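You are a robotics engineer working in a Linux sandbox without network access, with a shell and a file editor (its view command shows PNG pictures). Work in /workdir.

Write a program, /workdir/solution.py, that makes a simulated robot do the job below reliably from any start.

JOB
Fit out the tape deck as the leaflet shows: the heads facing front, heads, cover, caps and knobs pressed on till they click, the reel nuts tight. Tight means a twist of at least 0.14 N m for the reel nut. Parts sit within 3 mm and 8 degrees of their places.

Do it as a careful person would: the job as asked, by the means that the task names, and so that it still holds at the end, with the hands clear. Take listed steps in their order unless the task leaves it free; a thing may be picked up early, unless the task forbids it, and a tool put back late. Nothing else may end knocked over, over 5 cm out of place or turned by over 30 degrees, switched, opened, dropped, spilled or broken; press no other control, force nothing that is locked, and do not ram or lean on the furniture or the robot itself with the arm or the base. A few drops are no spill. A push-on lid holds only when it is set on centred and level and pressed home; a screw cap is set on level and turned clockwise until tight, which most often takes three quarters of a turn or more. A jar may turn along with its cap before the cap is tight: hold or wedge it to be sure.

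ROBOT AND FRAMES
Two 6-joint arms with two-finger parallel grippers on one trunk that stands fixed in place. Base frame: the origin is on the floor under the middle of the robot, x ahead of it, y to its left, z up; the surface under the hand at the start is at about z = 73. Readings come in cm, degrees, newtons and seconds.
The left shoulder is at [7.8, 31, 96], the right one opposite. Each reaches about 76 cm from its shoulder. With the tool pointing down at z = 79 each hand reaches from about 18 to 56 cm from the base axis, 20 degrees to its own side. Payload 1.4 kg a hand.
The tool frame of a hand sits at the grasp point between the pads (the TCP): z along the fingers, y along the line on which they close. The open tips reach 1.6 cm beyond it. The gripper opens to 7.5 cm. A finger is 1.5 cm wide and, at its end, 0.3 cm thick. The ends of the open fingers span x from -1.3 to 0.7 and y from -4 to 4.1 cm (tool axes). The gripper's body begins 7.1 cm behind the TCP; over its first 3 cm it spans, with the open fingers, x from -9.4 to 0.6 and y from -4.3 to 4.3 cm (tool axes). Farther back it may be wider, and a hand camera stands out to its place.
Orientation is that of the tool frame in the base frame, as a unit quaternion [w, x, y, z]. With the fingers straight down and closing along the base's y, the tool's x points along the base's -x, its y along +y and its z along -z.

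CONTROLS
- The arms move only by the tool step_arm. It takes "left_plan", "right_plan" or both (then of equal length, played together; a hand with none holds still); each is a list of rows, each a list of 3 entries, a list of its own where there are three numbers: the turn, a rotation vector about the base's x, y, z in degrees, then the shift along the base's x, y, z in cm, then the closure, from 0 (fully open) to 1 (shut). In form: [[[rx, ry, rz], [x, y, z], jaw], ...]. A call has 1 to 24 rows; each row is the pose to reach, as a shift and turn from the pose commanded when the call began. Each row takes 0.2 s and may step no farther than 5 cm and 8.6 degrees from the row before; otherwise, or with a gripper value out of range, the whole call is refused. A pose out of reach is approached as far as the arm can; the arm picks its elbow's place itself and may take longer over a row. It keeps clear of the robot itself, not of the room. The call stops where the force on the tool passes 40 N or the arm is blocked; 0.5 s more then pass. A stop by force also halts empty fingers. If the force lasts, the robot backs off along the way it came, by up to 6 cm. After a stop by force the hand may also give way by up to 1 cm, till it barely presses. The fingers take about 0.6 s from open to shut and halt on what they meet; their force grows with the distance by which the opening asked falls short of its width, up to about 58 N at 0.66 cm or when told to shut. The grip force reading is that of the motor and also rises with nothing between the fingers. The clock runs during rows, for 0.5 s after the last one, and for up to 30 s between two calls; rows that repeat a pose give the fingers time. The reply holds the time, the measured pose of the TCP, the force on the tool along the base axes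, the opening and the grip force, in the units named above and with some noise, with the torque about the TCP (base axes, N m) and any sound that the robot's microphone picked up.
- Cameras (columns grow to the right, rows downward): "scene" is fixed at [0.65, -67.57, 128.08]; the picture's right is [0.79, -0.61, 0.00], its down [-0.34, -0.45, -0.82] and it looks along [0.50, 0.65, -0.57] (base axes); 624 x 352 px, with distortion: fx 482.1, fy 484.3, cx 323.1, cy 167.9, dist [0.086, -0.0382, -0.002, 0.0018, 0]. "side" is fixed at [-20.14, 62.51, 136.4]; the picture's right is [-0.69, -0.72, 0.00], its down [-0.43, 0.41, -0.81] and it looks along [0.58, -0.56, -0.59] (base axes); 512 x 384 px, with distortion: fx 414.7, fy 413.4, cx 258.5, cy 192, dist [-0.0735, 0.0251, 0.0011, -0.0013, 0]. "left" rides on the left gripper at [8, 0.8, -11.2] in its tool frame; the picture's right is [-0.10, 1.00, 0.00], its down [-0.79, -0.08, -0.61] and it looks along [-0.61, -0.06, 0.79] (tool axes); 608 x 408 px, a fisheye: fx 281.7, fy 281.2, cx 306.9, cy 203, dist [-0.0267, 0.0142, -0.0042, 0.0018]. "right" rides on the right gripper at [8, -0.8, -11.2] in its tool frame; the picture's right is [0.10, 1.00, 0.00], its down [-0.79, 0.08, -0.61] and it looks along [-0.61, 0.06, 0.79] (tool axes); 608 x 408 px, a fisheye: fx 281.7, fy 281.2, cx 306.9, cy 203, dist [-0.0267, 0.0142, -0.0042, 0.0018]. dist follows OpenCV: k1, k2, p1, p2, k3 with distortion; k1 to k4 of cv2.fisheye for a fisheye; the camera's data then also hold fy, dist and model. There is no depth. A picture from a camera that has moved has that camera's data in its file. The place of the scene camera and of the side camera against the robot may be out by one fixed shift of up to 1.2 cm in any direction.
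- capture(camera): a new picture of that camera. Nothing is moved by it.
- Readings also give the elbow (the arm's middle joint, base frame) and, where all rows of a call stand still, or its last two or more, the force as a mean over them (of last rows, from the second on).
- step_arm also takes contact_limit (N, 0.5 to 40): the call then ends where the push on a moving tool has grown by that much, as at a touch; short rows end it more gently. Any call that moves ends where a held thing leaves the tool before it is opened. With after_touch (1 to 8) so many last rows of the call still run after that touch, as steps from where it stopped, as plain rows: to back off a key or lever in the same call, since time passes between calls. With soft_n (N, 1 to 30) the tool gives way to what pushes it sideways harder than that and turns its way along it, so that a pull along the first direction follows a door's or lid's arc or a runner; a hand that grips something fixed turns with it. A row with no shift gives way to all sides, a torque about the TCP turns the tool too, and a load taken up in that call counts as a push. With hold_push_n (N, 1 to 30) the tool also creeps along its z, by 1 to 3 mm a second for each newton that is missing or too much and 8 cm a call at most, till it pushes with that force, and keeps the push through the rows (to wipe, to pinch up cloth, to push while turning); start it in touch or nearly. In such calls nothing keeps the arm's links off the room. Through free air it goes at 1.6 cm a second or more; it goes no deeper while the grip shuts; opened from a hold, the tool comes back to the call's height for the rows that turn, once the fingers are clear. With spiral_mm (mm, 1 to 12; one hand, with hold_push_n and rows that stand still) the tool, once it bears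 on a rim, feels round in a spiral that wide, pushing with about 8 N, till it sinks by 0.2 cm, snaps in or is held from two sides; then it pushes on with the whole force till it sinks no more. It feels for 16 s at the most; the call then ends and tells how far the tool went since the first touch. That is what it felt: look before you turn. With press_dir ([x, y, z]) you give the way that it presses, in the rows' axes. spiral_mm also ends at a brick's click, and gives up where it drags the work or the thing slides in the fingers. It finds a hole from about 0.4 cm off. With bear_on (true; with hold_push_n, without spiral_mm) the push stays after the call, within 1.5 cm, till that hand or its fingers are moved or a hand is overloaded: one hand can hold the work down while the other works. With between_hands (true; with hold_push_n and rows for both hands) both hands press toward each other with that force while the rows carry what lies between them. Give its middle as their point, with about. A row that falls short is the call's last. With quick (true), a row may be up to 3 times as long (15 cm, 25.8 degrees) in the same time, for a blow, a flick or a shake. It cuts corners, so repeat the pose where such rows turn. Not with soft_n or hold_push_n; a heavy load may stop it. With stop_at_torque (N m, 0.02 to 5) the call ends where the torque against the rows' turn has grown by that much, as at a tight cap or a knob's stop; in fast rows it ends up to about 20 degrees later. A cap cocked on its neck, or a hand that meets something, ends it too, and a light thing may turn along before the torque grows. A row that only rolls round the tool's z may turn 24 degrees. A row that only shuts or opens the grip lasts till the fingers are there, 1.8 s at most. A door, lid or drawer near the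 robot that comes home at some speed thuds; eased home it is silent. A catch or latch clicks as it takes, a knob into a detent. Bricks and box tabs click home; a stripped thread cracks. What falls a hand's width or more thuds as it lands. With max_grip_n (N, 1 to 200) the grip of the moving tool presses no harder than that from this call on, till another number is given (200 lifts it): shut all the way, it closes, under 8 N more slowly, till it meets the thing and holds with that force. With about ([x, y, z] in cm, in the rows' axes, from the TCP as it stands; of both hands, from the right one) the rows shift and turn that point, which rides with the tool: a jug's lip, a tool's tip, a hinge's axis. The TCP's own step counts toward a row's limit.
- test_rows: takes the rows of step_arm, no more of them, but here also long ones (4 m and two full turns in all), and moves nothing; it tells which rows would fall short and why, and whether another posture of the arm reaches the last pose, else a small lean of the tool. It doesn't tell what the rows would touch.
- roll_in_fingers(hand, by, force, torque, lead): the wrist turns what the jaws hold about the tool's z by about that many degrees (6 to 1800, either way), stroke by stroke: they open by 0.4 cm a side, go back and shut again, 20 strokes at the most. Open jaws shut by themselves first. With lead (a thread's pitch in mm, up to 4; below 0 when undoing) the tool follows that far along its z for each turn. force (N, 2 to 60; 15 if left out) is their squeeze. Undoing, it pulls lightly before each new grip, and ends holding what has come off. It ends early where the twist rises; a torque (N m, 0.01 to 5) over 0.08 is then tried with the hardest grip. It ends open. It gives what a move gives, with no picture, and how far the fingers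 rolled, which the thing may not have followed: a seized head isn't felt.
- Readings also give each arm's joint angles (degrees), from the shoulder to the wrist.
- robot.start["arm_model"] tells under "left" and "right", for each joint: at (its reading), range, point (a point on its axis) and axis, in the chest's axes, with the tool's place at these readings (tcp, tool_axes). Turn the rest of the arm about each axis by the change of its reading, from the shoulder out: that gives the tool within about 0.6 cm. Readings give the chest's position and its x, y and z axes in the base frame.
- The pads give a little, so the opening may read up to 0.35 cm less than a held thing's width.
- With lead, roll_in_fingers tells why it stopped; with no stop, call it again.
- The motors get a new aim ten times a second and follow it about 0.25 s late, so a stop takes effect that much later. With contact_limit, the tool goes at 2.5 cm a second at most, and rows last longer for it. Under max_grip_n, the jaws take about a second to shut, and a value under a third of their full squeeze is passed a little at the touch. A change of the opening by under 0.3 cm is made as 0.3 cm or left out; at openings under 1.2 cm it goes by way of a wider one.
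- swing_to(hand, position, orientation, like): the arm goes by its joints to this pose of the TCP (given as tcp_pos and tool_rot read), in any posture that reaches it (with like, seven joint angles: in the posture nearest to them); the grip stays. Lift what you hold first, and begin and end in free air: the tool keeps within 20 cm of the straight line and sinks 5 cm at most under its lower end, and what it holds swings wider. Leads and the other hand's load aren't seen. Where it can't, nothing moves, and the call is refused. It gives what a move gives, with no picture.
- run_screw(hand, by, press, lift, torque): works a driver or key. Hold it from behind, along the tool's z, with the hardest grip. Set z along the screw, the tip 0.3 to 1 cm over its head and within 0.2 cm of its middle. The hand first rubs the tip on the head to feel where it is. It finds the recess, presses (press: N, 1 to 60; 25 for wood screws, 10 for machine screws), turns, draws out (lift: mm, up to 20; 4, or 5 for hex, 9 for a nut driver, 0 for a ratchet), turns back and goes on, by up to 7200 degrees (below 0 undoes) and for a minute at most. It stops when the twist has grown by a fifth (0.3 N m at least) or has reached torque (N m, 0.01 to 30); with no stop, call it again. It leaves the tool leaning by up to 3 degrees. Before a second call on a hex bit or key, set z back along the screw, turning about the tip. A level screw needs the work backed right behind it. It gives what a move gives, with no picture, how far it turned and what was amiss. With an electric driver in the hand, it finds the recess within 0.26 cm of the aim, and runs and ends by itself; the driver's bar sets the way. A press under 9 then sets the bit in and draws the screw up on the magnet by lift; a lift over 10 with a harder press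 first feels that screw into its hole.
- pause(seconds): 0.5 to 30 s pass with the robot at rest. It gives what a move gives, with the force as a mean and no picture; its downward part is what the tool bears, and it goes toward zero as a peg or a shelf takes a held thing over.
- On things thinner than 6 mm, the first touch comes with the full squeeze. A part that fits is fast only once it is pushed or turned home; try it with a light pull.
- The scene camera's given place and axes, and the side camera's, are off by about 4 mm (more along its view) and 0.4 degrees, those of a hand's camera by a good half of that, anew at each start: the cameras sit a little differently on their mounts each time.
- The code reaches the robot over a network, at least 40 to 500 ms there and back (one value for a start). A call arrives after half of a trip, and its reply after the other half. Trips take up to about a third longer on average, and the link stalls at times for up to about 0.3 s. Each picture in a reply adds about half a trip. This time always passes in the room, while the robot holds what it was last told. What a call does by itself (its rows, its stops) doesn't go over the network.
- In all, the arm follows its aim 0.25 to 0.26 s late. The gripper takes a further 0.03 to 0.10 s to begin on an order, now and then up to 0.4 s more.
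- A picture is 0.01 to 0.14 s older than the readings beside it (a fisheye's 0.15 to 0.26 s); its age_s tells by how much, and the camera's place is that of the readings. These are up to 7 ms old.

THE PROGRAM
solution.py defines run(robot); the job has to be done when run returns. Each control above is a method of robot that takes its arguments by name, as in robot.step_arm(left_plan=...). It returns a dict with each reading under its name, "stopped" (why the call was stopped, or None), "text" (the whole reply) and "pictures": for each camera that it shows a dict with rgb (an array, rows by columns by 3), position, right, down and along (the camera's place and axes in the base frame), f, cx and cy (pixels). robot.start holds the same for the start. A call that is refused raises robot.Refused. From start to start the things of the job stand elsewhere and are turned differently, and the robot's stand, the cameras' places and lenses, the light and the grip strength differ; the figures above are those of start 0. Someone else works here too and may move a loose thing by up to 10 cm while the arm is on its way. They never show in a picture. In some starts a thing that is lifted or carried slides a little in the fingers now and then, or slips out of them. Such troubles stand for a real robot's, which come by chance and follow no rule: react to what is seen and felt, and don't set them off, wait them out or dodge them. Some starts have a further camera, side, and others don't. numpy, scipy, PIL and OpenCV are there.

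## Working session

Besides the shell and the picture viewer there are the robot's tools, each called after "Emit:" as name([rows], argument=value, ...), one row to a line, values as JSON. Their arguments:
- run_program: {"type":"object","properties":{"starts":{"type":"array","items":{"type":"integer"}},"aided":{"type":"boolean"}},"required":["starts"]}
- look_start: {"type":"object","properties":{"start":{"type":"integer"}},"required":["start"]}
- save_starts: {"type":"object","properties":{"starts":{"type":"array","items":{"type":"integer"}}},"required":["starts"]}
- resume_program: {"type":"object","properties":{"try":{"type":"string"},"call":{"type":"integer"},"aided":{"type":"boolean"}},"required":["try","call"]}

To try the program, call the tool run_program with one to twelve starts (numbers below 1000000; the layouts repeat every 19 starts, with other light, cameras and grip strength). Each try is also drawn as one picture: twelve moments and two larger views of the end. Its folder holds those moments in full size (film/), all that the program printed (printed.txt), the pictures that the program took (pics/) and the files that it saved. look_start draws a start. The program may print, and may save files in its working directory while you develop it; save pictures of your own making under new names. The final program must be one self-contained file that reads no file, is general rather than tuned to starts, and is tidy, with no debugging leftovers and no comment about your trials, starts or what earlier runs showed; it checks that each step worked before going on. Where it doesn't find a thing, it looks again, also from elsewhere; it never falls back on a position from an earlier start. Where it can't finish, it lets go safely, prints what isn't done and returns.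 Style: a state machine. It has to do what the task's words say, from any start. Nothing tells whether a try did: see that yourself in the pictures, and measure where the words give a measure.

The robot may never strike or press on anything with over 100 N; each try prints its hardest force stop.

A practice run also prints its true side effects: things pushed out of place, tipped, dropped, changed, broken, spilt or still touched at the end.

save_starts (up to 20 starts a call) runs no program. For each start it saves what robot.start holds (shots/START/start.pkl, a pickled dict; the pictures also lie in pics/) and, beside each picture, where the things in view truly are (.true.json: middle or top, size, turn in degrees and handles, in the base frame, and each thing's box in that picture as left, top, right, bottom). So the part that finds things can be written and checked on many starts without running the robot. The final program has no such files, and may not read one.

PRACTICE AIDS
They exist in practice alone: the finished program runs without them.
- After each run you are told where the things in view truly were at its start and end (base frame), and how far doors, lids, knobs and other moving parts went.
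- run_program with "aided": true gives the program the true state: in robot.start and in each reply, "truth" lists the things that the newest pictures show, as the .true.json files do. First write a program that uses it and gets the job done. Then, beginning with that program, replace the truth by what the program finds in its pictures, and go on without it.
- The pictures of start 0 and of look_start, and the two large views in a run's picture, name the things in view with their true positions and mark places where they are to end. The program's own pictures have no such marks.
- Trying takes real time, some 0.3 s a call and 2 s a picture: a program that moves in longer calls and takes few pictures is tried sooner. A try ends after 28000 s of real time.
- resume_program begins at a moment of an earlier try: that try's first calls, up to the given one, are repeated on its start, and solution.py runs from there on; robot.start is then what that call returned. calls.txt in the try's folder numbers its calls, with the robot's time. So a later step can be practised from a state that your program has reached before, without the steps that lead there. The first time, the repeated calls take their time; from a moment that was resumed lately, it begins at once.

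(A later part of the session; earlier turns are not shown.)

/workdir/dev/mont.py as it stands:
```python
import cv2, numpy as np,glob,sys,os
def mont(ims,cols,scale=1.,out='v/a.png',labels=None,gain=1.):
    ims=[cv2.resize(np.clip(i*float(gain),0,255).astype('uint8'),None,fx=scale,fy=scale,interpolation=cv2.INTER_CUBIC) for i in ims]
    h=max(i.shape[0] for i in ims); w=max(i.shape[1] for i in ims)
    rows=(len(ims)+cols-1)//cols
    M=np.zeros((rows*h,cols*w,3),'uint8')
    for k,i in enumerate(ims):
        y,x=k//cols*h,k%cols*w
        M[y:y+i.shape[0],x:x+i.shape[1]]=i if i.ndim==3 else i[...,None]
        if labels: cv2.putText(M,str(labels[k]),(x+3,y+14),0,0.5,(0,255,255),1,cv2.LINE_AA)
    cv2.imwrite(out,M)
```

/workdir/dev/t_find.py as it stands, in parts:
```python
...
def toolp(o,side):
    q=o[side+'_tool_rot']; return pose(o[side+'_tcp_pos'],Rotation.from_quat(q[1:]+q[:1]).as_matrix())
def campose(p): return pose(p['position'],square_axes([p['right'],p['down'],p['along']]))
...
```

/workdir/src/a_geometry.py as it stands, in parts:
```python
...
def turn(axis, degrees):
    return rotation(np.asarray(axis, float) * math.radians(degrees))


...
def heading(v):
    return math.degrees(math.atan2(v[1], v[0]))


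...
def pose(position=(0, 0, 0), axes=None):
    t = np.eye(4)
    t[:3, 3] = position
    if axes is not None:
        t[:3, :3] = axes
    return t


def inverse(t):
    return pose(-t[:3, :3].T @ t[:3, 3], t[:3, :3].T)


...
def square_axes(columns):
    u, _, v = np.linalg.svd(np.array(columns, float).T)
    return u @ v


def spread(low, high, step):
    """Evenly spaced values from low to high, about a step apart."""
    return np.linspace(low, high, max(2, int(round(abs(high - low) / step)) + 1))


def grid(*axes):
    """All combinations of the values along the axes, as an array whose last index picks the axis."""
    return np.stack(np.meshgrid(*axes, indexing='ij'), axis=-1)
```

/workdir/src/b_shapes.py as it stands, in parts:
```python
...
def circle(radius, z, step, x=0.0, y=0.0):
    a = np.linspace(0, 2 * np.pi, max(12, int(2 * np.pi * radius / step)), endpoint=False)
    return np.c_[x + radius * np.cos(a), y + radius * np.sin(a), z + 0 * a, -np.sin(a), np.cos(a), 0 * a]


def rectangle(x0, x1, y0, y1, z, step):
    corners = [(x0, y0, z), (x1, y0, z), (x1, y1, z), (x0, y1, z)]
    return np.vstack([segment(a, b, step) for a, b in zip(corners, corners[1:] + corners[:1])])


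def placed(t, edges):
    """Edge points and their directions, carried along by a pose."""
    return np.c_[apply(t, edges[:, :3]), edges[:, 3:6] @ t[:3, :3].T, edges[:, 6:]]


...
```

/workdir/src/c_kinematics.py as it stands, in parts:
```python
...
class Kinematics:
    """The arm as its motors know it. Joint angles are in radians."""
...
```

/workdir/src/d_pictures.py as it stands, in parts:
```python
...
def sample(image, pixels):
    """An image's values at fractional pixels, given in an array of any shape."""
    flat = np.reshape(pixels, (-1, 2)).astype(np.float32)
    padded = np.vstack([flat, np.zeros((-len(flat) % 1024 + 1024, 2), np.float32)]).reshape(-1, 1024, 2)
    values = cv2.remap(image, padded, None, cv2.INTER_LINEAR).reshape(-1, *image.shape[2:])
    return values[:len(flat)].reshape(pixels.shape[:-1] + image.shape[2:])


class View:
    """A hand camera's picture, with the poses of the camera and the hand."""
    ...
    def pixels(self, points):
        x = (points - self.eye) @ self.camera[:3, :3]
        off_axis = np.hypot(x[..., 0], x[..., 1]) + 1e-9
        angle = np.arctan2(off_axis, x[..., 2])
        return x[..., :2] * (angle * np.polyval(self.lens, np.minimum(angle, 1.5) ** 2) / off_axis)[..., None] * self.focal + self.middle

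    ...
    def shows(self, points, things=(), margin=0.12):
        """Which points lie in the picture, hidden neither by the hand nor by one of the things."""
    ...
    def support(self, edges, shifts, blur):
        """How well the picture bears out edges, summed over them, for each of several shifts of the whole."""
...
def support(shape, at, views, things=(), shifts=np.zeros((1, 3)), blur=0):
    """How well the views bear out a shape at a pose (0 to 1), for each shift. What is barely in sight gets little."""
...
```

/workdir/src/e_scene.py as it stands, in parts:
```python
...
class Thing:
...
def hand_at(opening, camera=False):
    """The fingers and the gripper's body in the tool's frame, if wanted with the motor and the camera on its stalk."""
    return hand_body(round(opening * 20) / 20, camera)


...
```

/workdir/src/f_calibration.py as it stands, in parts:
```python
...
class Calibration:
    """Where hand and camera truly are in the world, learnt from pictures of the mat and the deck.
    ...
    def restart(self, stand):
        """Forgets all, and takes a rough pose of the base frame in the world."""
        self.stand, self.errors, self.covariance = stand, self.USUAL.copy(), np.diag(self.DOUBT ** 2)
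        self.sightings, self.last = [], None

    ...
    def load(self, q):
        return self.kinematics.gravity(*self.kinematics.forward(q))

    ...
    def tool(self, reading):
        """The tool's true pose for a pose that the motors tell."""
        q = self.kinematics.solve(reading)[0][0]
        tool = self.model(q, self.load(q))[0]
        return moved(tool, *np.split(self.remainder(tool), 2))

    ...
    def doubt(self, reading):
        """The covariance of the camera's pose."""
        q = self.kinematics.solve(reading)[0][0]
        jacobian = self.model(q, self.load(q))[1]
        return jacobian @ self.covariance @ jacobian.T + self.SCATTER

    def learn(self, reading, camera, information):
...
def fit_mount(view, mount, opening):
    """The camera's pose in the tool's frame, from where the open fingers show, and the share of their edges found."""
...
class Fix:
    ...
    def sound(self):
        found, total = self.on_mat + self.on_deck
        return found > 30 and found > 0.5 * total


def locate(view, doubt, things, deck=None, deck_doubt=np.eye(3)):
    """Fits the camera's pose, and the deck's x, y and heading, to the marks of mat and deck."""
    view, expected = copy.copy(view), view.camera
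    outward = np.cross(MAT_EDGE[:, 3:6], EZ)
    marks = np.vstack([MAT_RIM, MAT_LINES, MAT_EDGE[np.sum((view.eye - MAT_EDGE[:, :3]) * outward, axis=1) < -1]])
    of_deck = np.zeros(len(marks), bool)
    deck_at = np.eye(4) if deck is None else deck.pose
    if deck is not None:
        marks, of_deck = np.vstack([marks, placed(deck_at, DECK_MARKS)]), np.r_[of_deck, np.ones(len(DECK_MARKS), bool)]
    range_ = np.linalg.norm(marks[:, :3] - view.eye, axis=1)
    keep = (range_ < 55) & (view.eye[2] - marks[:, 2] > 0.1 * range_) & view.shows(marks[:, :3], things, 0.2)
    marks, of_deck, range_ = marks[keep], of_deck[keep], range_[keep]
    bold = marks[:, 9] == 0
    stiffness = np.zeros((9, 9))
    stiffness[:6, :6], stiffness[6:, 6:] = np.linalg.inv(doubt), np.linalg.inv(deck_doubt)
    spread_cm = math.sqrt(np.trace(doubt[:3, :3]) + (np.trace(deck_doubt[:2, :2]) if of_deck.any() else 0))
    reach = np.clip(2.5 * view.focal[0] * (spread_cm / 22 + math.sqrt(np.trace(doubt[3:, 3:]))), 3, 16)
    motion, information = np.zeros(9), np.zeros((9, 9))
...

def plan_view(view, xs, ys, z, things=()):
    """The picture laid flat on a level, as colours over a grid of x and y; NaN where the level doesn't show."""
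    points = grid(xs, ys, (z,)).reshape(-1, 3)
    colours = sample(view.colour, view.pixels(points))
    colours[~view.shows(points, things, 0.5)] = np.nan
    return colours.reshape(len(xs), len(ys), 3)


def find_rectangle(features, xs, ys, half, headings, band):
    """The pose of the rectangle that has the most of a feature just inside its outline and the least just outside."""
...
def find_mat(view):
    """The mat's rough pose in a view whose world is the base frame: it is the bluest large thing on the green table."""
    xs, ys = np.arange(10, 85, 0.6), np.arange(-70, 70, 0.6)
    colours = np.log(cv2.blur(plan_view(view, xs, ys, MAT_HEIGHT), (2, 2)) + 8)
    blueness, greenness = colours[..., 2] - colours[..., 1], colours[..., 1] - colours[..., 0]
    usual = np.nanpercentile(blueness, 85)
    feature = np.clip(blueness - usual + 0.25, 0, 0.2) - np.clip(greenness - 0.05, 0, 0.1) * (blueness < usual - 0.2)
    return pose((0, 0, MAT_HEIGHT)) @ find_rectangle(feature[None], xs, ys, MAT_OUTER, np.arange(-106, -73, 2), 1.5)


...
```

View /workdir/v/a.png

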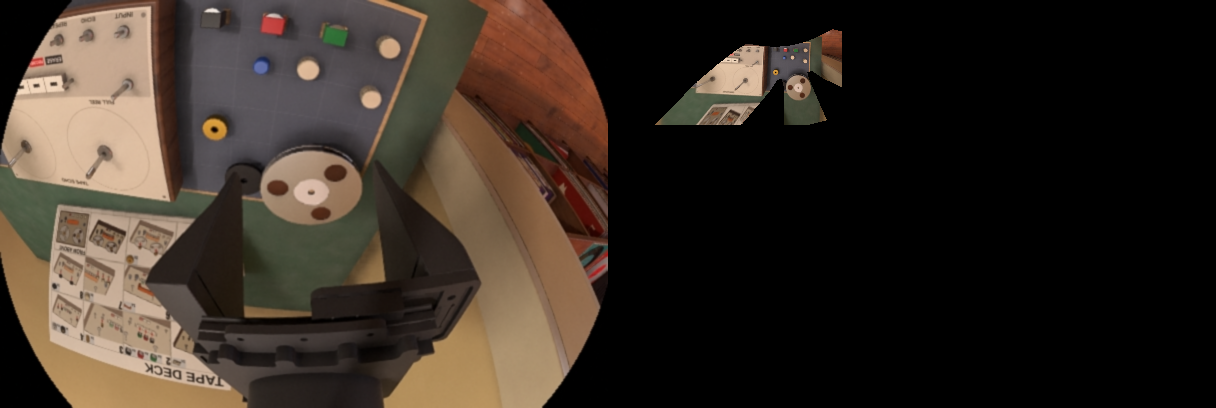

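```bash
cd /workdir && sed -i 's/np.log(cv2.blur(plan_view(view, xs, ys, MAT_HEIGHT), (2, 2)) + 8)/np.log(cv2.GaussianBlur(plan_view(view, xs, ys, MAT_HEIGHT), (3, 3), 0) + 8)/' src/f_calibration.py && time python dev/t_find.py 2>&1 | cut -c1-260
```

```text
   left mount [ 0.4   0.03 -0.4 ] 0.92 mat [50.8 15.2] -88 [ 27 165]
   right mount [-0.04  0.03  0.18] 0.96 mat [53.2 11.6] -94 [120 184]
runs/006_start1/log.pkl deck [3.47 0.01] -0.08  24/160+39/276(0.22)!! 6/116+16/220(0.59)!! 7/152+18/121(0.19)!! 3/122+8/88(0.11)!! 9/121+54/298(0.48)!! 118/175+225/233(0.20) 69/108+222/222(0.92) 101/196+211/237(0.53) 42/90+111/119(0.11) 137/144+292/302(0.08) 2
   left mount [ 0.03  0.27 -0.14] 0.99 mat [43.6 15.8] -90 [ 22 142]
   right mount [-0.05  0.    0.2 ] 0.93 mat [44.2 12.2] -90 [ 79 175]
runs/006_start2/log.pkl deck [4.57 0.01] -1.86  23/141+36/253(0.24)!! 11/196+40/192(0.39)!! 11/148+25/103(0.19)!! 7/124+12/73(0.23)!! 52/160+56/278(0.57)!! 130/220+150/262(0.61) 54/178+148/277(0.22)!! 81/183+98/258(0.30)!! 4/87+26/115(0.40)!! 90/129+93/299(0.5
   left mount [ 0.07  0.01 -0.3 ] 0.96 mat [54.4 -8.8] -92 [143 184]
   right mount [-0.32  0.23  0.13] 0.97 mat [58.  -3.4] -92 [ 37 186]
runs/006_start3/log.pkl deck [-0.02 -0.  ] -0.03  147/178+257/259(0.08) 86/86+50/51(0.70) 114/162+170/188(0.34) 46/107+103/109(0.19) 128/149+294/301(0.22) 39/194+23/250(0.09)!! 10/96+22/177(0.10)!! 13/167+50/199(0.07)!! 6/117+5/83(0.08)!! 8/143+62/321(0.32)!! 
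   left mount [-0.08 -0.12 -0.07] 0.97 mat [ 55.6 -21.4] -90 [ 25 109]
   right mount [ 0.25 -0.07  0.12] 0.90 mat [53.8 12.2] -88 [109 176]
runs/006_start4/log.pkl deck [ 3.36 -0.01] -0.05  25/115+3/8(0.04)!! 0/22+0/0(0.01)!! 17/103+0/0(0.23)!! 31/119+0/0(0.47)!! 36/145+11/243(0.73)!! 111/171+240/261(0.14) 69/95+174/178(0.38) 96/198+233/261(0.24) 41/94+101/111(0.12) 127/143+292/302(0.10) 1.9s
   left mount [-0.04  0.12 -0.07] 0.98 mat [56.8 -3.4] -88 [ 89 182]
   right mount [0.03 0.27 0.39] 0.97 mat [64.6 -1. ] -100 [ 17 213]
runs/006_start5/log.pkl deck [  4.7 -12.8] 14.50  60/167+9/121(0.07)!! 32/65+5/73(0.75)!! 15/139+7/90(0.21)!! 53/210+0/28(0.34)!! 24/173+24/263(0.15)!! 10/156+87/253(0.21)!! 2/34+128/246(1.34)!! 8/143+160/231(1.35)!! 10/205+52/70(0.34)!! 14/183+49/216(0.25)!! 
   left mount [-0.12 -0.03 -0.09] 0.95 mat [ 47.8 -20.8] -92 [ 39 107]
   right mount [-0.47  0.08 -0.18] 0.40 mat [46.6 19.4] -94 [149 198]
runs/006_start6/log.pkl deck [11.61  0.01] -0.10  37/103+0/0(0.05)!! 15/41+0/0(0.07)!! 1/96+0/0(0.08)!! 54/119+0/0(0.38)!! 35/174+11/101(0.78)!! 148/192+234/238(0.26) 106/191+267/271(0.25) 83/127+203/221(0.59) 39/57+103/113(0.28) 133/140+285/296(0.16) 2.1s
   left mount [ 0.3   0.12 -0.29] 0.96 mat [ 55.  -17.8] -88 [ 57 142]
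   right mount [-0.33  0.14  0.2 ] 0.95 mat [54.4 -4. ] -82 [ 42 185]
runs/006_start7/log.pkl deck [-10.58   0.19] 0.53  57/134+145/261(0.37) 24/51+44/54(0.15) 35/133+53/198(0.28)!! 1/72+13/116(0.27)!! 0/146+42/302(0.05)!! 43/220+6/89(0.07)!! 2/81+16/105(0.31)!! 11/167+10/95(0.20)!! 8/155+3/32(0.08)!! 6/138+38/299(0.20)!! 2.2s
   left mount [ 0.32  0.26 -0.36] 0.92 mat [40. 62.] -90 [ 89 200]
   right mount [-0.08 -0.18  0.14] 0.93 mat [37.  10.4] -92 [ 96 223]
runs/006_start8/log.pkl deck [6.  1.5] 89.50  77/151+15/300(0.03)!! 54/155+13/299(0.07)!! 17/162+30/290(0.20)!! 62/108+11/229(0.31)!! 63/116+1/48(0.54)!! 60/138+99/275(0.16)!! 69/142+123/290(0.23)!! 1/130+54/161(0.14)!! 38/82+43/189(0.36)!! 41/88+89/286(0.70)!
   left mount [0.06 0.06 0.04] 0.95 mat [54.4 -1. ] -94 [ 28 220]
   right mount [0.06 0.21 0.31] 0.96 mat [64.  -5.8] -104 [ 23 199]
runs/006_start9/log.pkl deck [ 3.5 -5.9] 13.50  28/204+43/314(0.05)!! 10/107+25/136(0.18)!! 8/167+31/206(0.27)!! 13/214+13/92(0.20)!! 14/178+31/239(0.64)!! 14/163+46/266(0.18)!! 1/63+34/100(0.22)!! 8/137+34/222(0.47)!! 15/154+15/88(0.31)!! 4/141+63/310(0.30)!!
   left mount [ 0.04 -0.04 -0.09] 0.96 mat [49.  14.6] -90 [ 20 188]
   right mount [ 0.07 -0.23  0.07] 0.95 mat [45.4 12.8] -90 [ 75 181]
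runs/007_start0/log.pkl deck [ 5.42 -2.42] -2.08  12/162+39/263(0.13)!! 8/71+34/180(0.13)!! 20/149+31/117(0.26)!! 3/142+15/88(0.15)!! 10/97+31/309(0.13)!! 32/126+71/266(0.26)!! 1/136+57/279(0.28)!! 29/136+78/268(0.43)!! 3/92+101/110(0.63) 0/49+47/297(0.21)!! 2
   left mount [ 0.13 -0.06 -0.29] 0.92 mat [ 48.4 -29.8] -88 [ 51 106]
   right mount [ 0.08  0.15 -0.31] 0.97 mat [49.  -8.8] -90 [ 47 203]
runs/007_start10/log.pkl deck [-7.33 -2.59] -0.67  72/133+12/66(0.07)!! 18/48+0/0(0.09)!! 4/81+5/47(0.15)!! 5/107+11/38(0.27)!! 33/88+74/286(0.28)!! 22/169+158/265(0.43)!! 14/95+213/218(0.65) 6/187+208/237(0.41) 8/137+66/94(0.26)!! 1/77+291/301(0.25) 1.9s
   left mount [-0.11  0.1   0.08] 0.96 mat [ 52.  -15.4] -90 [42 93]
   right mount [-0.16  0.15  0.16] 0.95 mat [49.6 17.6] -88 [119 181]
runs/007_start11/log.pkl deck [ 4.03 -0.17] 0.04  42/92+0/0(0.01)!! 4/87+20/119(1.00)!! 5/103+0/0(0.07)!! 52/98+0/0(1.07) 46/140+28/206(0.31)!! 114/171+173/234(0.18) 61/106+136/226(0.25) 70/188+187/245(0.80) 34/88+34/131(0.08)!! 81/135+209/301(0.32) 1.8s
   left mount [ 0.11  0.11 -0.02] 0.98 mat [ 37.6 -33.4] -96 [18 76]
   right mount [-0.08 -0.07 -0.11] 0.95 mat [40.6 35.6] -94 [ 22 129]
runs/007_start12/log.pkl deck [-34.83  -3.5 ] -88.78  0/0+99/241(1.14)!! 0/0+134/228(0.23) 0/0+177/198(0.70) 0/0+38/106(0.15)!! 1/19+57/295(0.47)!! 16/116+0/0(0.17)!! 16/110+0/0(0.29)!! 11/60+0/0(0.36)!! 7/103+0/0(0.43)!! 33/201+0/0(0.59)!! 1.7s
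   left mount [ 0.24 -0.1   0.03] 0.87 mat [ 50.8 -20.8] -88 [ 56 108]
   right mount [ 0.07 -0.04 -0.34] 0.84 mat [42.4 11. ] -90 [152 217]
runs/007_start13/log.pkl deck [ 3.48 -0.01] -0.06  54/107+0/0(0.14) 3/38+0/0(0.10)!! 3/97+0/0(0.12)!! 56/121+0/9(0.87)!! 47/164+11/197(0.96)!! 107/171+240/250(0.54) 72/126+240/242(0.39) 104/190+240/259(0.25) 40/87+119/128(0.05) 128/128+292/303(0.04) 1.9s
   left mount [-0.3   0.02  0.19] 0.97 mat [43.6 14. ] -74 [ 12 126]
   right mount [-0.12 -0.05  0.15] 0.96 mat [44.8 12.2] -94 [124 219]
runs/007_start14/log.pkl deck [ 5.6 -2.2] -12.50  14/141+81/131(0.41)!! 12/178+81/282(0.36)!! 20/122+13/87(0.43)!! 9/131+14/56(0.07)!! 13/112+50/292(0.65)!! 50/144+46/268(0.05)!! 34/160+36/269(0.12)!! 39/141+50/274(0.44)!! 4/135+9/112(0.09)!! 30/131+64/287(0.2
   left mount [-0.13  0.06  0.38] 0.92 mat [58.6 12.8] -84 [ 69 164]
   right mount [0.06 0.1  0.02] 0.93 mat [57.4 13.4] -92 [136 200]
runs/007_start15/log.pkl deck [-0.04 -3.25] 0.60  60/180+197/205(0.71) 3/68+41/44(0.25)!! 56/148+58/104(0.65)!! 2/133+31/77(0.29)!! 6/119+58/312(0.55)!! 95/160+78/241(0.21)!! 26/28+0/0(0.76)!! 36/153+65/244(0.43)!! 31/109+27/113(0.59)!! 0/59+107/294(0.49)!! 1.
   left mount [ 0.15  0.1  -0.31] 0.91 mat [ 58.6 -16.6] -84 [ 75 137]
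   right mount [-0.38 -0.12  0.31] 0.98 mat [ 29.8 -61. ] -94 [ 27 197]
runs/007_start16/log.pkl deck [-16.16  -0.07] -0.08  73/119+259/265(0.18) 21/36+22/42(0.07) 38/88+46/193(0.10)!! 0/45+36/116(0.18)!! 14/99+63/305(0.39)!! 27/198+0/78(0.25)!! 7/106+13/272(0.32)!! 2/64+3/72(0.31)!! 0/0+0/0(0.00)!! 0/0+0/0(0.00)!! 1.8s
   left mount [-0.11  0.28  0.13] 0.96 mat [56.2  9.2] -90 [ 27 137]
   right mount [-0.21  0.16  0.06] 0.97 mat [59.8  7.4] -90 [ 67 185]
runs/007_start17/log.pkl deck [ 4.62 -2.42] -2.39  17/137+98/226(0.62)!! 15/51+74/96(0.57) 5/144+16/100(0.05)!! 4/116+12/66(0.07)!! 3/70+71/188(0.20)!! 25/118+96/271(0.21)!! 4/65+74/193(0.59)!! 28/134+41/245(0.54)!! 3/97+80/90(0.29)!! 30/85+91/281(0.42)!! 1.9s
   left mount [ 0.05 -0.02  0.19] 0.96 mat [52.6 13.4] -88 [ 57 158]
   right mount [0.15 0.35 0.31] 0.93 mat [49.6 18.2] -88 [118 186]
runs/007_start18/log.pkl deck [ 3.53 -0.03] -0.04  58/177+14/156(0.13)!! 9/115+15/178(0.18)!! 4/163+33/94(0.48)!! 8/142+3/69(0.20)!! 13/143+26/321(0.11)!! 118/178+220/241(0.30) 97/151+225/233(0.29) 88/192+231/251(0.18) 41/92+122/133(0.11) 132/138+294/305(0.11)
real	0m39.763s
user	0m57.749s
sys	0m0.459s
```

```bash
cd /workdir && cat > dev/dbg.py <<'EOF'
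import sys; sys.path.insert(0,'/workdir/dev')
from t_find import *
ims=[]
for d in ['runs/007_start0/log.pkl','runs/006_start1/log.pkl','runs/007_start12/log.pkl']:
  st,log=pickle.load(open(d,'rb'))
  for side in ('left','right'):
    seq=[(st,st['pictures'][side])]+[(o,c['pictures'][side]) for s,o,c in log if s==side]; seq[0],seq[1]=seq[1],seq[0]
    o,p=seq[0]; rd=toolp(o,side); m=inverse(rd)@campose(p); v=View(p,rd@m,rd,hand_at(7.5))
    xs, ys = np.arange(10, 85, 0.6), np.arange(-70, 70, 0.6)
    pv=plan_view(v,xs,ys,MAT_HEIGHT)
    colours=np.log(cv2.GaussianBlur(pv,(3,3),0)+8)
    blueness, greenness = colours[..., 2] - colours[..., 1], colours[..., 1] - colours[..., 0]
    usual = np.nanpercentile(blueness, 85)
    feature = np.clip(blueness - usual + 0.25, 0, 0.2) - np.clip(greenness - 0.05, 0, 0.1) * (blueness < usual - 0.2)
    ims+=[np.nan_to_num(pv)[...,::-1],np.nan_to_num(feature*600+100)]
mont(ims,4,1.5)
EOF
python dev/dbg.py
```

```text
(no output)
```

View /workdir/v/a.png

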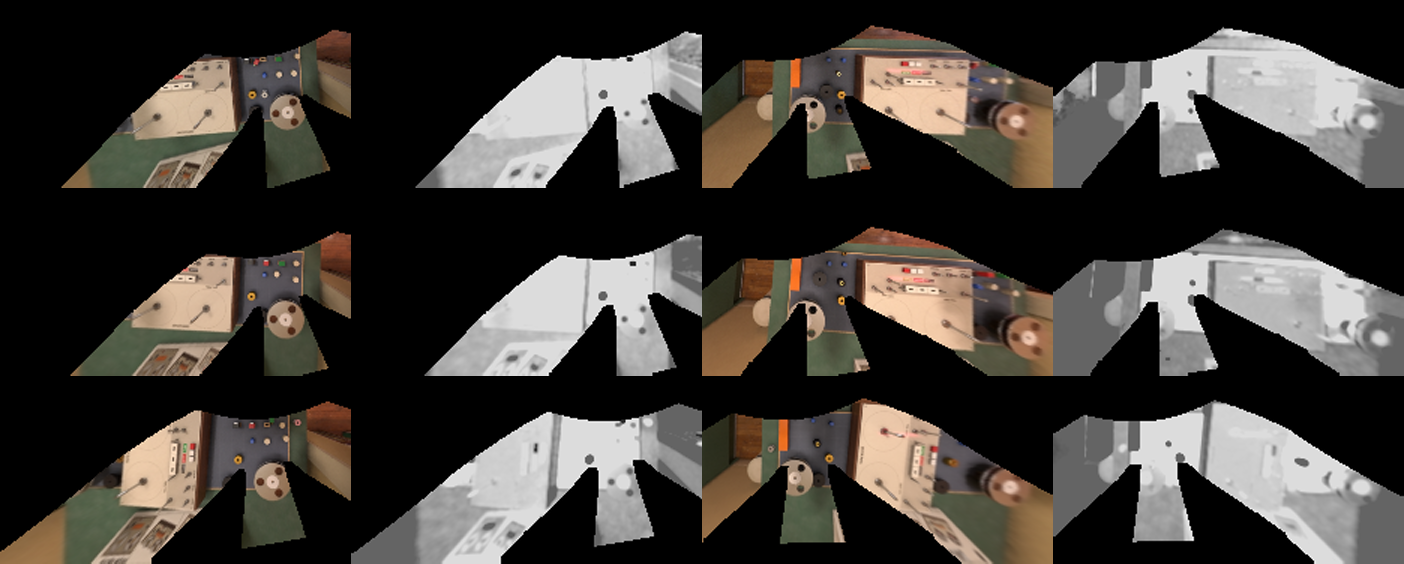

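```bash
cd /workdir && python - <<'EOF'
s=open('src/f_calibration.py').read()
s=s[:s.index('def plan_view')]
s=s.replace('''def locate(view, doubt, things, deck=None, deck_doubt=np.eye(3)):
    """Fits the camera's pose, and the deck's x, y and heading, to the marks of mat and deck."""
    view, expected = copy.copy(view), view.camera
    outward = np.cross(MAT_EDGE[:, 3:6], EZ)
    marks = np.vstack([MAT_RIM, MAT_LINES, MAT_EDGE[np.sum((view.eye - MAT_EDGE[:, :3]) * outward, axis=1) < -1]])
    of_deck = np.zeros(len(marks), bool)
    deck_at = np.eye(4) if deck is None else deck.pose
    if deck is not None:
        marks, of_deck = np.vstack([marks, placed(deck_at, DECK_MARKS)]), np.r_[of_deck, np.ones(len(DECK_MARKS), bool)]
''','''def locate(view, doubt, things, deck_at, deck_doubt, with_mat=True):
    """Fits the camera's pose, and the deck's x, y and heading, to the marks of deck and mat."""
    view, expected = copy.copy(view), view.camera
    marks = placed(deck_at, DECK_MARKS)
    if with_mat:
        facing_away = np.sum((view.eye - MAT_EDGE[:, :3]) * np.cross(MAT_EDGE[:, 3:6], EZ), axis=1) < -1
        marks = np.vstack([marks, MAT_RIM, MAT_LINES, MAT_EDGE[facing_away]])
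    of_deck = np.arange(len(marks)) < len(DECK_MARKS)
''')
s+='''def find_rectangle(feature, xs, ys, half, band):
    """The pose of the rectangle that has the most of a feature just inside its outline and the least just outside."""
    step = xs[1] - xs[0]
    pad = int((math.hypot(*half) + band) / step) + 2
    feature = np.pad(feature, pad, constant_values=np.nan).astype(np.float32)
    outline = rectangle(-half[0], half[0], -half[1], half[1], 0, 2.0)
    outward = band * np.cross(outline[:, 3:], EZ)
    choices = []
    for angle in range(0, 180, 2):
        inner, outer = (np.round((outline[:, :3] + s * outward) @ turn(EZ, angle).T / step).astype(int) + pad for s in (-1, 1))
        score = sum(np.nan_to_num(feature[i:i + len(xs), j:j + len(ys)] - feature[k:k + len(xs), m:m + len(ys)])
                    for (i, j, _), (k, m, _) in zip(inner, outer))
        score = cv2.GaussianBlur(score, (0, 0), 0.7 * band / step)
        i, j = np.unravel_index(np.argmax(score), score.shape)
        choices.append((score[i, j], pose((xs[i], ys[j], 0), turn(EZ, angle))))
    return max(choices, key=lambda choice: choice[0])[1]


def best_fit(view, marks, at, angles, reach, things=()):
    """The pose near a given one, turned by one of the angles, at which the view bears out marks best."""
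    shifts = grid(spread(-reach, reach, 0.15), spread(-reach, reach, 0.15), (0,)).reshape(-1, 3)
    choices = []
    for angle in angles:
        turned = at @ pose(axes=turn(EZ, angle))
        edges = placed(turned, marks)
        edges = edges[view.shows(edges[:, :3], things) & (np.linalg.norm(edges[:, :3] - view.eye, axis=1) < 60)]
        cells = np.floor(edges[:, :2] / 10) @ (1, 100)
        scores = sum((view.support(edges[cells == c], shifts, 1.0) for c in np.unique(cells)), np.zeros(len(shifts)))
        choices.append((scores.max(), pose(shifts[np.argmax(scores)]) @ turned))
    return max(choices, key=lambda choice: choice[0])[1]


def find_deck(view):
    """The deck's rough pose in a view whose world is the base frame: its plate is a bright rectangle."""
    xs, ys = np.arange(15, 85, 0.6), np.arange(-45, 45, 0.6)
    points = grid(xs, ys, (MAT_HEIGHT + PLATE_Z,)).reshape(-1, 3)
    brightness = np.where(view.shows(points, margin=0.5), np.log(sample(view.colour, view.pixels(points)).mean(1) + 8), np.nan)
    bright = np.clip(brightness - np.nanpercentile(brightness, 95) + 0.7, 0, 0.35).reshape(len(xs), len(ys))
    return pose((0, 0, MAT_HEIGHT + PLATE_Z)) @ find_rectangle(bright, xs, ys, PLATE, 1.0)


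def find_mat(view, deck_at, stand):
    """The mat's pose under the deck. It lies across in front of the robot, whose base frame has the pose stand."""
    across = heading(-stand[:3, 1]) - heading(deck_at[:3, 0])
    below = deck_at @ pose((0, 0, -PLATE_Z), turn(EZ, 90 * round(across / 90)))
    return best_fit(view, np.vstack([MAT_RIM, MAT_EDGE]), below, spread(-5, 5, 0.33), 2.5, [Thing('deck', DECK, deck_at)])
'''
open('src/f_calibration.py','w').write(s)
EOF
cat > dev/t_find.py <<'EOF'
import sys; sys.path.insert(0,'/workdir/dev')
from lib import *; load(globals(),'f')
from mont import mont
np.set_printoptions(suppress=True,precision=2,linewidth=200)
def toolp(o,side):
    q=o[side+'_tool_rot']; return pose(o[side+'_tcp_pos'],Rotation.from_quat(q[1:]+q[:1]).as_matrix())
def campose(p): return pose(p['position'],square_axes([p['right'],p['down'],p['along']]))
def survey(d,verbose=False,k0=4):
    st,log=pickle.load(open(d,'rb')); out=[]; cal={}; t0=time.time(); seqs={}; deck=None; txt=''; dd=np.diag([.2,.2,.01])**2
    for side in ('left','right'):
        seq=[(st,st['pictures'][side])]+[(o,c['pictures'][side]) for s,o,c in log if s==side]; seq[0],seq[k0]=seq[k0],seq[0]; seqs[side]=seq
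        K=Kinematics(st['arm_model'][side],pose(st['chest position'],square_axes(st['chest axes'])))
        o,p=seq[0]; rd=toolp(o,side); m=inverse(rd)@campose(p); v=View(p,rd@m,rd,hand_at(7.5))
        m2,sh=fit_mount(v,m,7.5); c=cal[side]=Calibration(K,m2); v.camera=rd@m2
        D=find_deck(v); doubt=c.doubt(rd); fixes=[]
        for flip in (0,180):
            at=D@pose(axes=turn(EZ,flip))
            fixes.append(locate(v,doubt,[Thing('d',DECK,at)],at,np.eye(3)*1e-8,False))
        f=max(fixes,key=lambda f:f.on_deck[0]); txt+=' | %s %.2f %s %s'%(side,sh,fixes[0].on_deck,fixes[1].on_deck)
        v.camera=f.camera; v.tool=f.camera@inverse(m2)
        if deck is None:
            M=find_mat(v,f.deck,np.eye(4)); deck=Thing('deck',DECK,inverse(M)@f.deck); txt+=' mat %s %.0f'%(M[:2,3].round(0),heading(M[:3,0]))
        stand=deck.pose@inverse(f.deck); c.restart(stand); c.learn(rd,stand@f.camera,np.kron(np.eye(2),stand[:3,:3])@f.information@np.kron(np.eye(2),stand[:3,:3].T))
        for o,p in seq:
            rd=toolp(o,side); t=c.tool(rd); v=View(p,t@c.mount,t,hand_at(7.5)); f=locate(v,c.doubt(rd),[deck],deck.pose,dd)
            txt+=' %d+%d'%(100*f.on_mat[0]/max(1,f.on_mat[1]),100*f.on_deck[0]/max(1,f.on_deck[1]))
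            if f.sound(): deck.pose,dd=f.deck,f.deck_doubt; c.learn(rd,f.camera,f.information); v.camera=f.camera; v.tool=f.camera@inverse(c.mount); v.side=side; out.append(v)
            else: txt+='!!'
    if verbose: print(d[9:-8],deck.pose[:2,3],'%.2f'%heading(deck.pose[:3,0]),txt,'%.1fs'%(time.time()-t0))
    return st,log,out,deck,cal
if __name__=='__main__':
    for d in sorted(glob.glob('runs/00[67]_*/log.pkl')): survey(d,True)
EOF
time python dev/t_find.py 2>&1 | cut -c1-260
```

```text
start1 [ 0.07 -0.03] -0.02  | left 0.94 [157 301] [288 298] mat [50.  8.] -92 55+97 61+97 69+91 46+94 84+70 | right 0.93 [ 81 313] [ 93 312] 41+30!! 5+33!! 7+24!! 1+35!! 10+22!! 2.4s
start2 [-0.05  0.35] -0.91  | left 0.95 [156 297] [281 287] mat [44.  9.] -91 27+97 26+97 35+90 13+93!! 20+98 | right 0.99 [158 299] [289 297] 21+97 35+95 23+90 32+92 31+98 2.3s
start3 [1.98 0.4 ] -4.00  | left 0.97 [ 63 320] [ 73 322] mat [56. -9.] -96 29+22!! 18+18!! 7+28!! 37+19!! 15+42!! | right 0.93 [113 265] [230 240] 4+95 4+96 11+79!! 1+94!! 5+99 2.6s
start4 [ 0.56 -0.07] 0.01  | left 0.94 [125 267] [225 232] mat [54.  9.] -92 42+97 11+97 66+67 25+93 51+95 | right 0.94 [166 313] [300 315] 80+97 49+91 43+89 40+91 70+98 2.2s
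start5 [-0.27  0.64] -1.60  | left 0.96 [ 59 326] [147 330] mat [55. -9.] -92 27+46!! 10+47!! 34+19!! 36+16!! 13+47!! | right 0.92 [116 297] [275 285] 49+97 23+95 12+86 28+95 12+94 2.3s
start6 [-2.41  0.83] -4.33  | left 0.96 [ 64 317] [ 73 317] mat [45.  2.] -94 18+23!! 1+16!! 7+35!! 42+9!! 38+21!! | right 0.51 [ 94 165] [ 90 223] 0+54!! 18+18!! 7+0!! 3+46!! 31+0!! 2.1s
start7 [-0.84 -0.01] 0.07  | left 0.96 [154 295] [280 287] mat [53. -7.] -88 91+97 34+93 18+52!! 42+67 0+75!! | right 0.91 [110 309] [125 309] 35+43!! 6+11!! 3+12!! 3+10!! 6+20!! 2.2s
start8 [-0.35 -0.53] 91.16  | left 0.95 [268 294] [130 291] mat [41.  5.] -89 61+96 24+96 32+90 34+89 35+100 | right 0.94 [ 65 284] [ 88 246] 18+34!! 1+28!! 2+18!! 3+20!! 0+32!! 2.4s
start9 [ 2.   -2.86] -0.76  | left 0.96 [114 259] [124 307] mat [81.  3.] -79 29+41!! 2+7!! 10+12!! 1+10!! 5+0!! | right 0.92 [ 77 260] [ 87 185] 6+44!! 20+20!! 14+36!! 5+67!! 26+60 2.5s
start0 [ 0.32 -0.  ] -0.02  | left 0.96 [128 297] [285 290] mat [44.  8.] -82 83+98 40+50!! 52+60 4+12!! 39+41!! | right 0.99 [161 308] [294 305] 98+97 53+97 52+93 42+92 53+99 2.4s
start10 [ 0.48 -0.01] -0.82  | left 0.96 [ 94 290] [118 260] mat [44.  1.] -91 45+42!! 30+25!! 13+28!! 37+61!! 39+18!! | right 0.94 [158 297] [282 291] 14+97 7+95 17+91 1+94!! 25+99 2.4s
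start11 [ 0.53 -0.04] 0.03  | left 0.97 [135 278] [253 262] mat [50. 13.] -88 54+97 61+56 33+23!! 23+38!! 100+98 | right 0.96 [116 314] [102 314] 30+37!! 14+1!! 38+9!! 39+38!! 64+16!! 2.2s
start12 [-0.49 -0.62] -93.46  | left 0.96 [287 306] [142 304] mat [40. -1.] -91 72+95 22+93 13+82!! 41+87 24+95 | right 0.96 [255 289] [ 97 275] 77+88 20+92 24+55!! 27+84 45+98 2.4s
start13 [0.06 0.15] -0.17  | left 0.96 [ 95 315] [185 318] mat [45.  4.] -86 64+63 2+36!! 6+44!! 7+64!! 5+56!! | right 0.76 [152 293] [286 296] 40+96 40+97 26+91 43+93 45+99 2.4s
start14 [0.07 0.28] -179.35  | left 0.94 [125 263] [106 213] mat [42.  8.] -93 60+51 54+41!! 36+40!! 47+81 34+53!! | right 0.97 [119 287] [103 290] 13+41!! 21+25!! 15+4!! 5+6!! 10+11!! 2.1s
start15 [2.54 2.47] -3.03  | left 0.96 [ 63 312] [ 67 318] mat [56. 12.] -89 26+21!! 25+12!! 24+37!! 45+11!! 72+14 | right 0.95 [102 332] [ 88 285] 2+30!! 0+16!! 6+16!! 2+3!! 0+0!! 2.0s
start16 [-2.4   0.01] -0.15  | left 0.96 [103 319] [230 317] mat [55. -8.] -86 83+96 48+95 42+80 41+78 60+31 | right 0.92 [107 294] [241 275] 41+88 12+93 36+87 24+91 62+94 1.8s
start17 [-2.33 -0.03] -0.03  | left 0.96 [ 65 261] [ 82 189] mat [57.  4.] -92 55+42!! 47+34!! 34+40!! 4+18!! 93+61 | right 0.94 [157 297] [286 293] 86+97 39+96 40+91 41+95 68+97 1.6s
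start18 [-0.55 -0.36] -0.33  | left 0.93 [ 98 310] [137 311] mat [53. 11.] -88 36+44!! 15+9!! 8+22!! 19+20!! 5+34!! | right 0.97 [ 59 318] [ 76 320] 2+24!! 3+15!! 7+28!! 8+17!! 4+19!! 1.5s
real	0m43.270s
user	0m54.746s
sys	0m0.942s
```

```bash
cd /workdir && cat > dev/dbg.py <<'EOF'
import sys; sys.path.insert(0,'/workdir/dev')
from t_find import *
def draw(im,v,edges,col):
    for u in v.pixels(edges[:,:3]):
        if abs(u).max()<1e4: cv2.circle(im,tuple(int(a*16) for a in u),12,col,-1,cv2.LINE_AA,4)
ims=[]
for d,side in [('006_start3','left'),('006_start1','right'),('006_start9','left'),('007_start15','right'),('007_start18','right'),('006_start6','right')]:
    st,log=pickle.load(open(f'runs/{d}/log.pkl','rb'))
    seq=[(st,st['pictures'][side])]+[(o,c['pictures'][side]) for s,o,c in log if s==side]
    o,p=seq[4]; rd=toolp(o,side); m=inverse(rd)@campose(p); v=View(p,rd@m,rd,hand_at(7.5))
    m2,sh=fit_mount(v,m,7.5); v.camera=rd@m2
    D=find_deck(v); im=np.ascontiguousarray(p['rgb'][...,::-1]); draw(im,v,placed(D,DECK_MARKS),(0,255,0)); ims.append(im); print(rd[:3,3],rd[:3,2])
mont(ims,3,.9)
EOF
python dev/dbg.py
```

```text
[52.34  2.8  92.64] [ 0.5  -0.29 -0.82]
[47.41 -2.33 92.59] [ 0.48  0.32 -0.82]
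[52.44  2.84 93.07] [ 0.49 -0.3  -0.82]
[52.58  2.89 93.29] [ 0.47  0.33 -0.82]
[47.54  2.66 93.06] [ 0.45  0.36 -0.82]
[42.39 -2.24 92.94] [ 0.46  0.35 -0.82]
```

View /workdir/v/a.png

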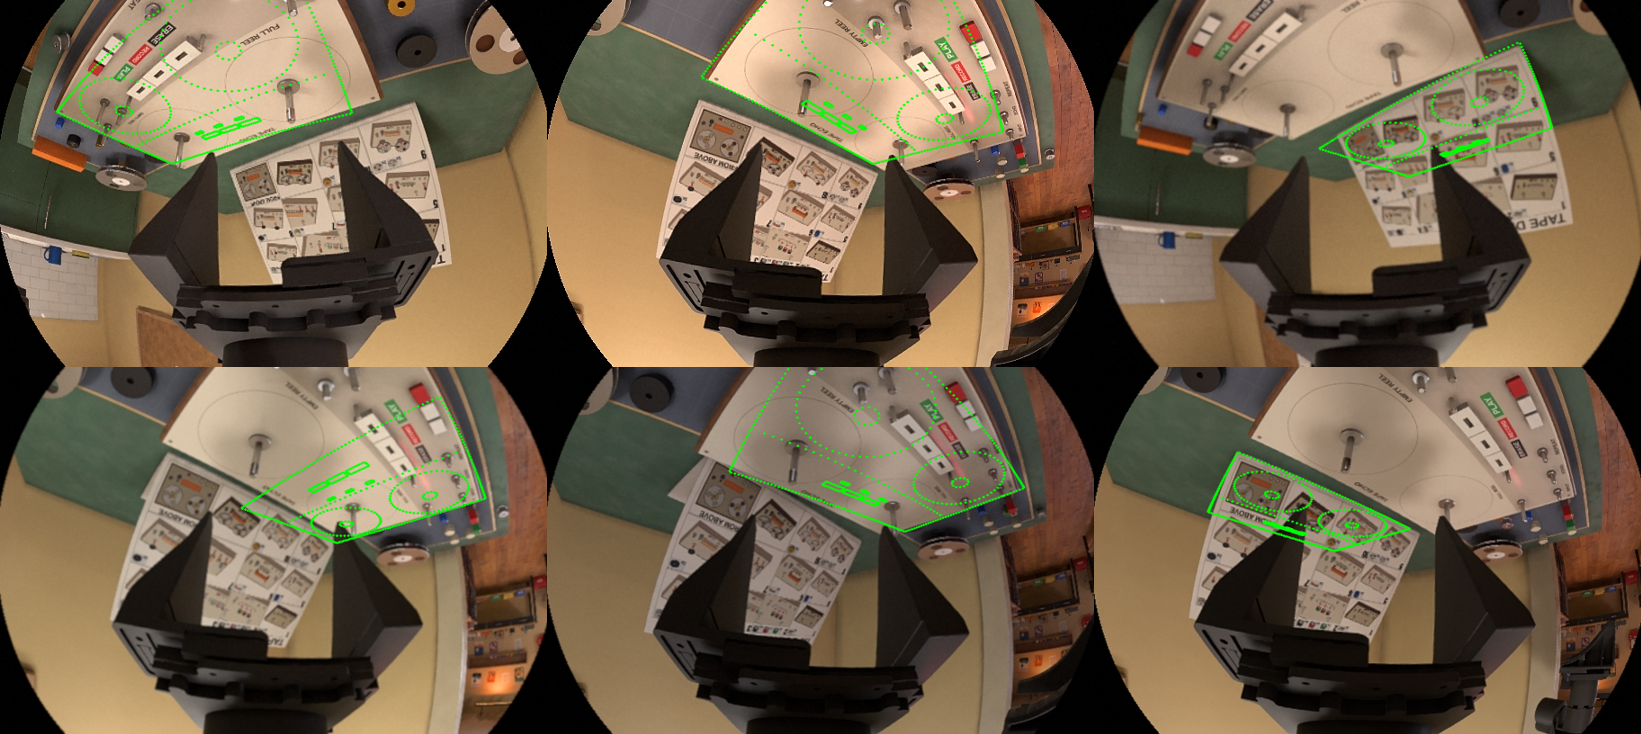

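```bash
cd /workdir && python - <<'EOF'
s=open('src/f_calibration.py').read()
a=s.index('def find_rectangle'); b=s.index('def best_fit')
s=s[:a]+'''def find_rectangles(feature, xs, ys, half, band):
    """Poses of rectangles that have much of a feature inside and little just outside, the best ones first."""
    step = xs[1] - xs[0]
    pad = int((math.hypot(*half) + band) / step) + 2
    feature = np.pad(feature, pad, constant_values=np.nan).astype(np.float32)
    outline = rectangle(-half[0], half[0], -half[1], half[1], 0, 2.0)
    outward = band * np.cross(outline[:, 3:], EZ)
    inside = grid(spread(1 - half[0], half[0] - 1, 4), spread(1 - half[1], half[1] - 1, 4), (0,)).reshape(-1, 3)

    def at(points, angle):
        cells = np.round(points @ turn(EZ, angle).T / step).astype(int) + pad
        return np.array([feature[i:i + len(xs), j:j + len(ys)] for i, j, _ in cells])

    found = []
    for angle in range(0, 180, 3):
        score = np.nansum(at(outline[:, :3] - outward, angle) - at(outline[:, :3] + outward, angle), axis=0)
        score = cv2.GaussianBlur(score + np.nansum(at(inside, angle) - 0.7, axis=0), (0, 0), 0.7 * band / step)
        i, j = np.unravel_index(np.argmax(score), score.shape)
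        found.append((score[i, j], pose((xs[i], ys[j], 0), turn(EZ, angle))))
    return [at for _, at in sorted(found, key=lambda f: -f[0])]


'''+s[b:]
a=s.index('def find_deck'); b=s.index('def find_mat')
s=s[:a]+'''def find_deck(view, doubt):
    """Finds the deck, whose plate is a bright rectangle, in a view whose world is the base frame."""
    xs, ys = np.arange(20, 76, 0.7), np.arange(-45, 45, 0.7)
    points = grid(xs, ys, (MAT_HEIGHT + PLATE_Z,)).reshape(-1, 3)
    brightness = np.where(view.shows(points, margin=0.5), np.log(sample(view.colour, view.pixels(points)).mean(1) + 8), np.nan)
    bright = np.clip((brightness - np.nanpercentile(brightness, 95) + 0.75) / 0.3, 0, 1).reshape(len(xs), len(ys))
    rectangles = find_rectangles(bright, xs, ys, PLATE, 1.2)[:4]
    for shift, rough, flip in itertools.product([0 * EX, EX, -EX, EY, -EY], rectangles, (0, 180)):
        at = pose((0, 0, MAT_HEIGHT + PLATE_Z)) @ rough @ pose(1.5 * shift, turn(EZ, flip))
        fix = locate(view, doubt, [Thing('deck', DECK, at)], at, 1e-8 * np.eye(3), with_mat=False)
        if fix.on_deck[0] > max(150, 0.85 * fix.on_deck[1]):
            return fix
    return None


'''+s[b:]
open('src/f_calibration.py','w').write(s)
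EOF
cat > dev/dbg.py <<'EOF'
import sys; sys.path.insert(0,'/workdir/dev')
from t_find import *
for d in sorted(glob.glob('runs/00[67]_*/log.pkl')):
  st,log=pickle.load(open(d,'rb')); txt=d[9:-8]
  for side in ('left','right'):
    seq=[(st,st['pictures'][side])]+[(o,c['pictures'][side]) for s,o,c in log if s==side]
    K=Kinematics(st['arm_model'][side],pose(st['chest position'],square_axes(st['chest axes'])))
    for k in (0,1,4):
        o,p=seq[k]; rd=toolp(o,side); m=inverse(rd)@campose(p); v=View(p,rd@m,rd,hand_at(7.5))
        m2,sh=fit_mount(v,m,7.5); v.camera=rd@m2; c=Calibration(K,m2); t0=time.time()
        f=find_deck(v,c.doubt(rd)); txt+=' %s%d:%s(%.1fs)'%(side[0],k,'--' if f is None else '%d/%d'%tuple(f.on_deck),time.time()-t0)
  print(txt)
EOF
time python dev/dbg.py
```

```text
start1 l0:262/265(0.3s) l1:197/203(0.3s) l4:282/289(0.3s) r0:224/225(0.3s) r1:220/228(0.3s) r4:292/308(0.9s)
start2 l0:184/199(0.3s) l1:170/174(1.0s) l4:282/288(0.3s) r0:267/273(0.3s) r1:243/254(0.3s) r4:288/296(0.3s)
start3 l0:--(0.9s) l1:254/256(0.3s) l4:302/321(1.0s) r0:240/241(0.3s) r1:223/229(0.3s) r4:226/235(0.3s)
start4 l0:--(0.9s) l1:194/197(0.2s) l4:221/229(0.3s) r0:187/192(0.3s) r1:242/263(0.3s) r4:297/310(0.3s)
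start5 l0:--(0.8s) l1:255/264(0.3s) l4:301/312(1.0s) r0:216/224(0.3s) r1:245/250(0.3s) r4:269/277(0.3s)
start6 l0:187/188(0.3s) l1:210/216(0.4s) l4:302/312(0.6s) r0:256/257(0.3s) r1:209/217(0.7s) r4:--(1.5s)
start7 l0:--(0.9s) l1:253/264(0.3s) l4:279/286(0.2s) r0:191/195(0.2s) r1:190/198(0.2s) r4:--(1.3s)
start8 l0:--(1.2s) l1:167/185(0.9s) l4:268/282(0.3s) r0:277/287(0.3s) r1:243/269(0.3s) r4:237/258(0.6s)
start9 l0:--(1.0s) l1:256/262(0.3s) l4:--(1.3s) r0:193/205(0.3s) r1:187/192(1.0s) r4:--(1.2s)
start0 l0:184/185(0.3s) l1:227/232(0.3s) l4:282/287(0.3s) r0:248/250(0.3s) r1:234/241(0.3s) r4:291/301(0.3s)
start10 l0:157/175(0.5s) l1:262/268(0.3s) l4:271/279(0.7s) r0:237/239(0.3s) r1:255/265(0.3s) r4:280/289(0.3s)
start11 l0:272/275(0.3s) l1:164/167(0.4s) l4:240/247(0.3s) r0:196/200(0.3s) r1:207/232(0.3s) r4:298/313(0.3s)
start12 l0:211/224(0.3s) l1:218/233(0.3s) l4:288/304(0.2s) r0:273/278(0.3s) r1:204/218(0.3s) r4:257/290(0.3s)
start13 l0:158/160(0.3s) l1:240/242(0.3s) l4:301/315(0.4s) r0:260/263(0.3s) r1:252/269(0.4s) r4:286/296(0.3s)
start14 l0:290/296(0.3s) l1:--(0.9s) l4:204/212(0.3s) r0:237/240(0.3s) r1:232/240(0.3s) r4:285/294(1.0s)
start15 l0:--(0.9s) l1:202/204(0.3s) l4:--(1.7s) r0:--(0.4s) r1:--(0.9s) r4:--(1.5s)
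start16 l0:--(1.1s) l1:259/264(0.3s) l4:299/317(0.3s) r0:211/241(0.3s) r1:240/252(0.3s) r4:244/278(0.3s)
start17 l0:--(0.7s) l1:239/241(1.0s) l4:227/234(0.9s) r0:181/185(0.2s) r1:256/263(0.3s) r4:282/289(0.3s)
start18 l0:255/269(0.3s) l1:158/160(0.3s) l4:274/285(0.8s) r0:196/202(0.3s) r1:221/240(0.3s) r4:291/313(1.0s)
real	1m4.132s
user	1m6.060s
sys	0m0.384s
```

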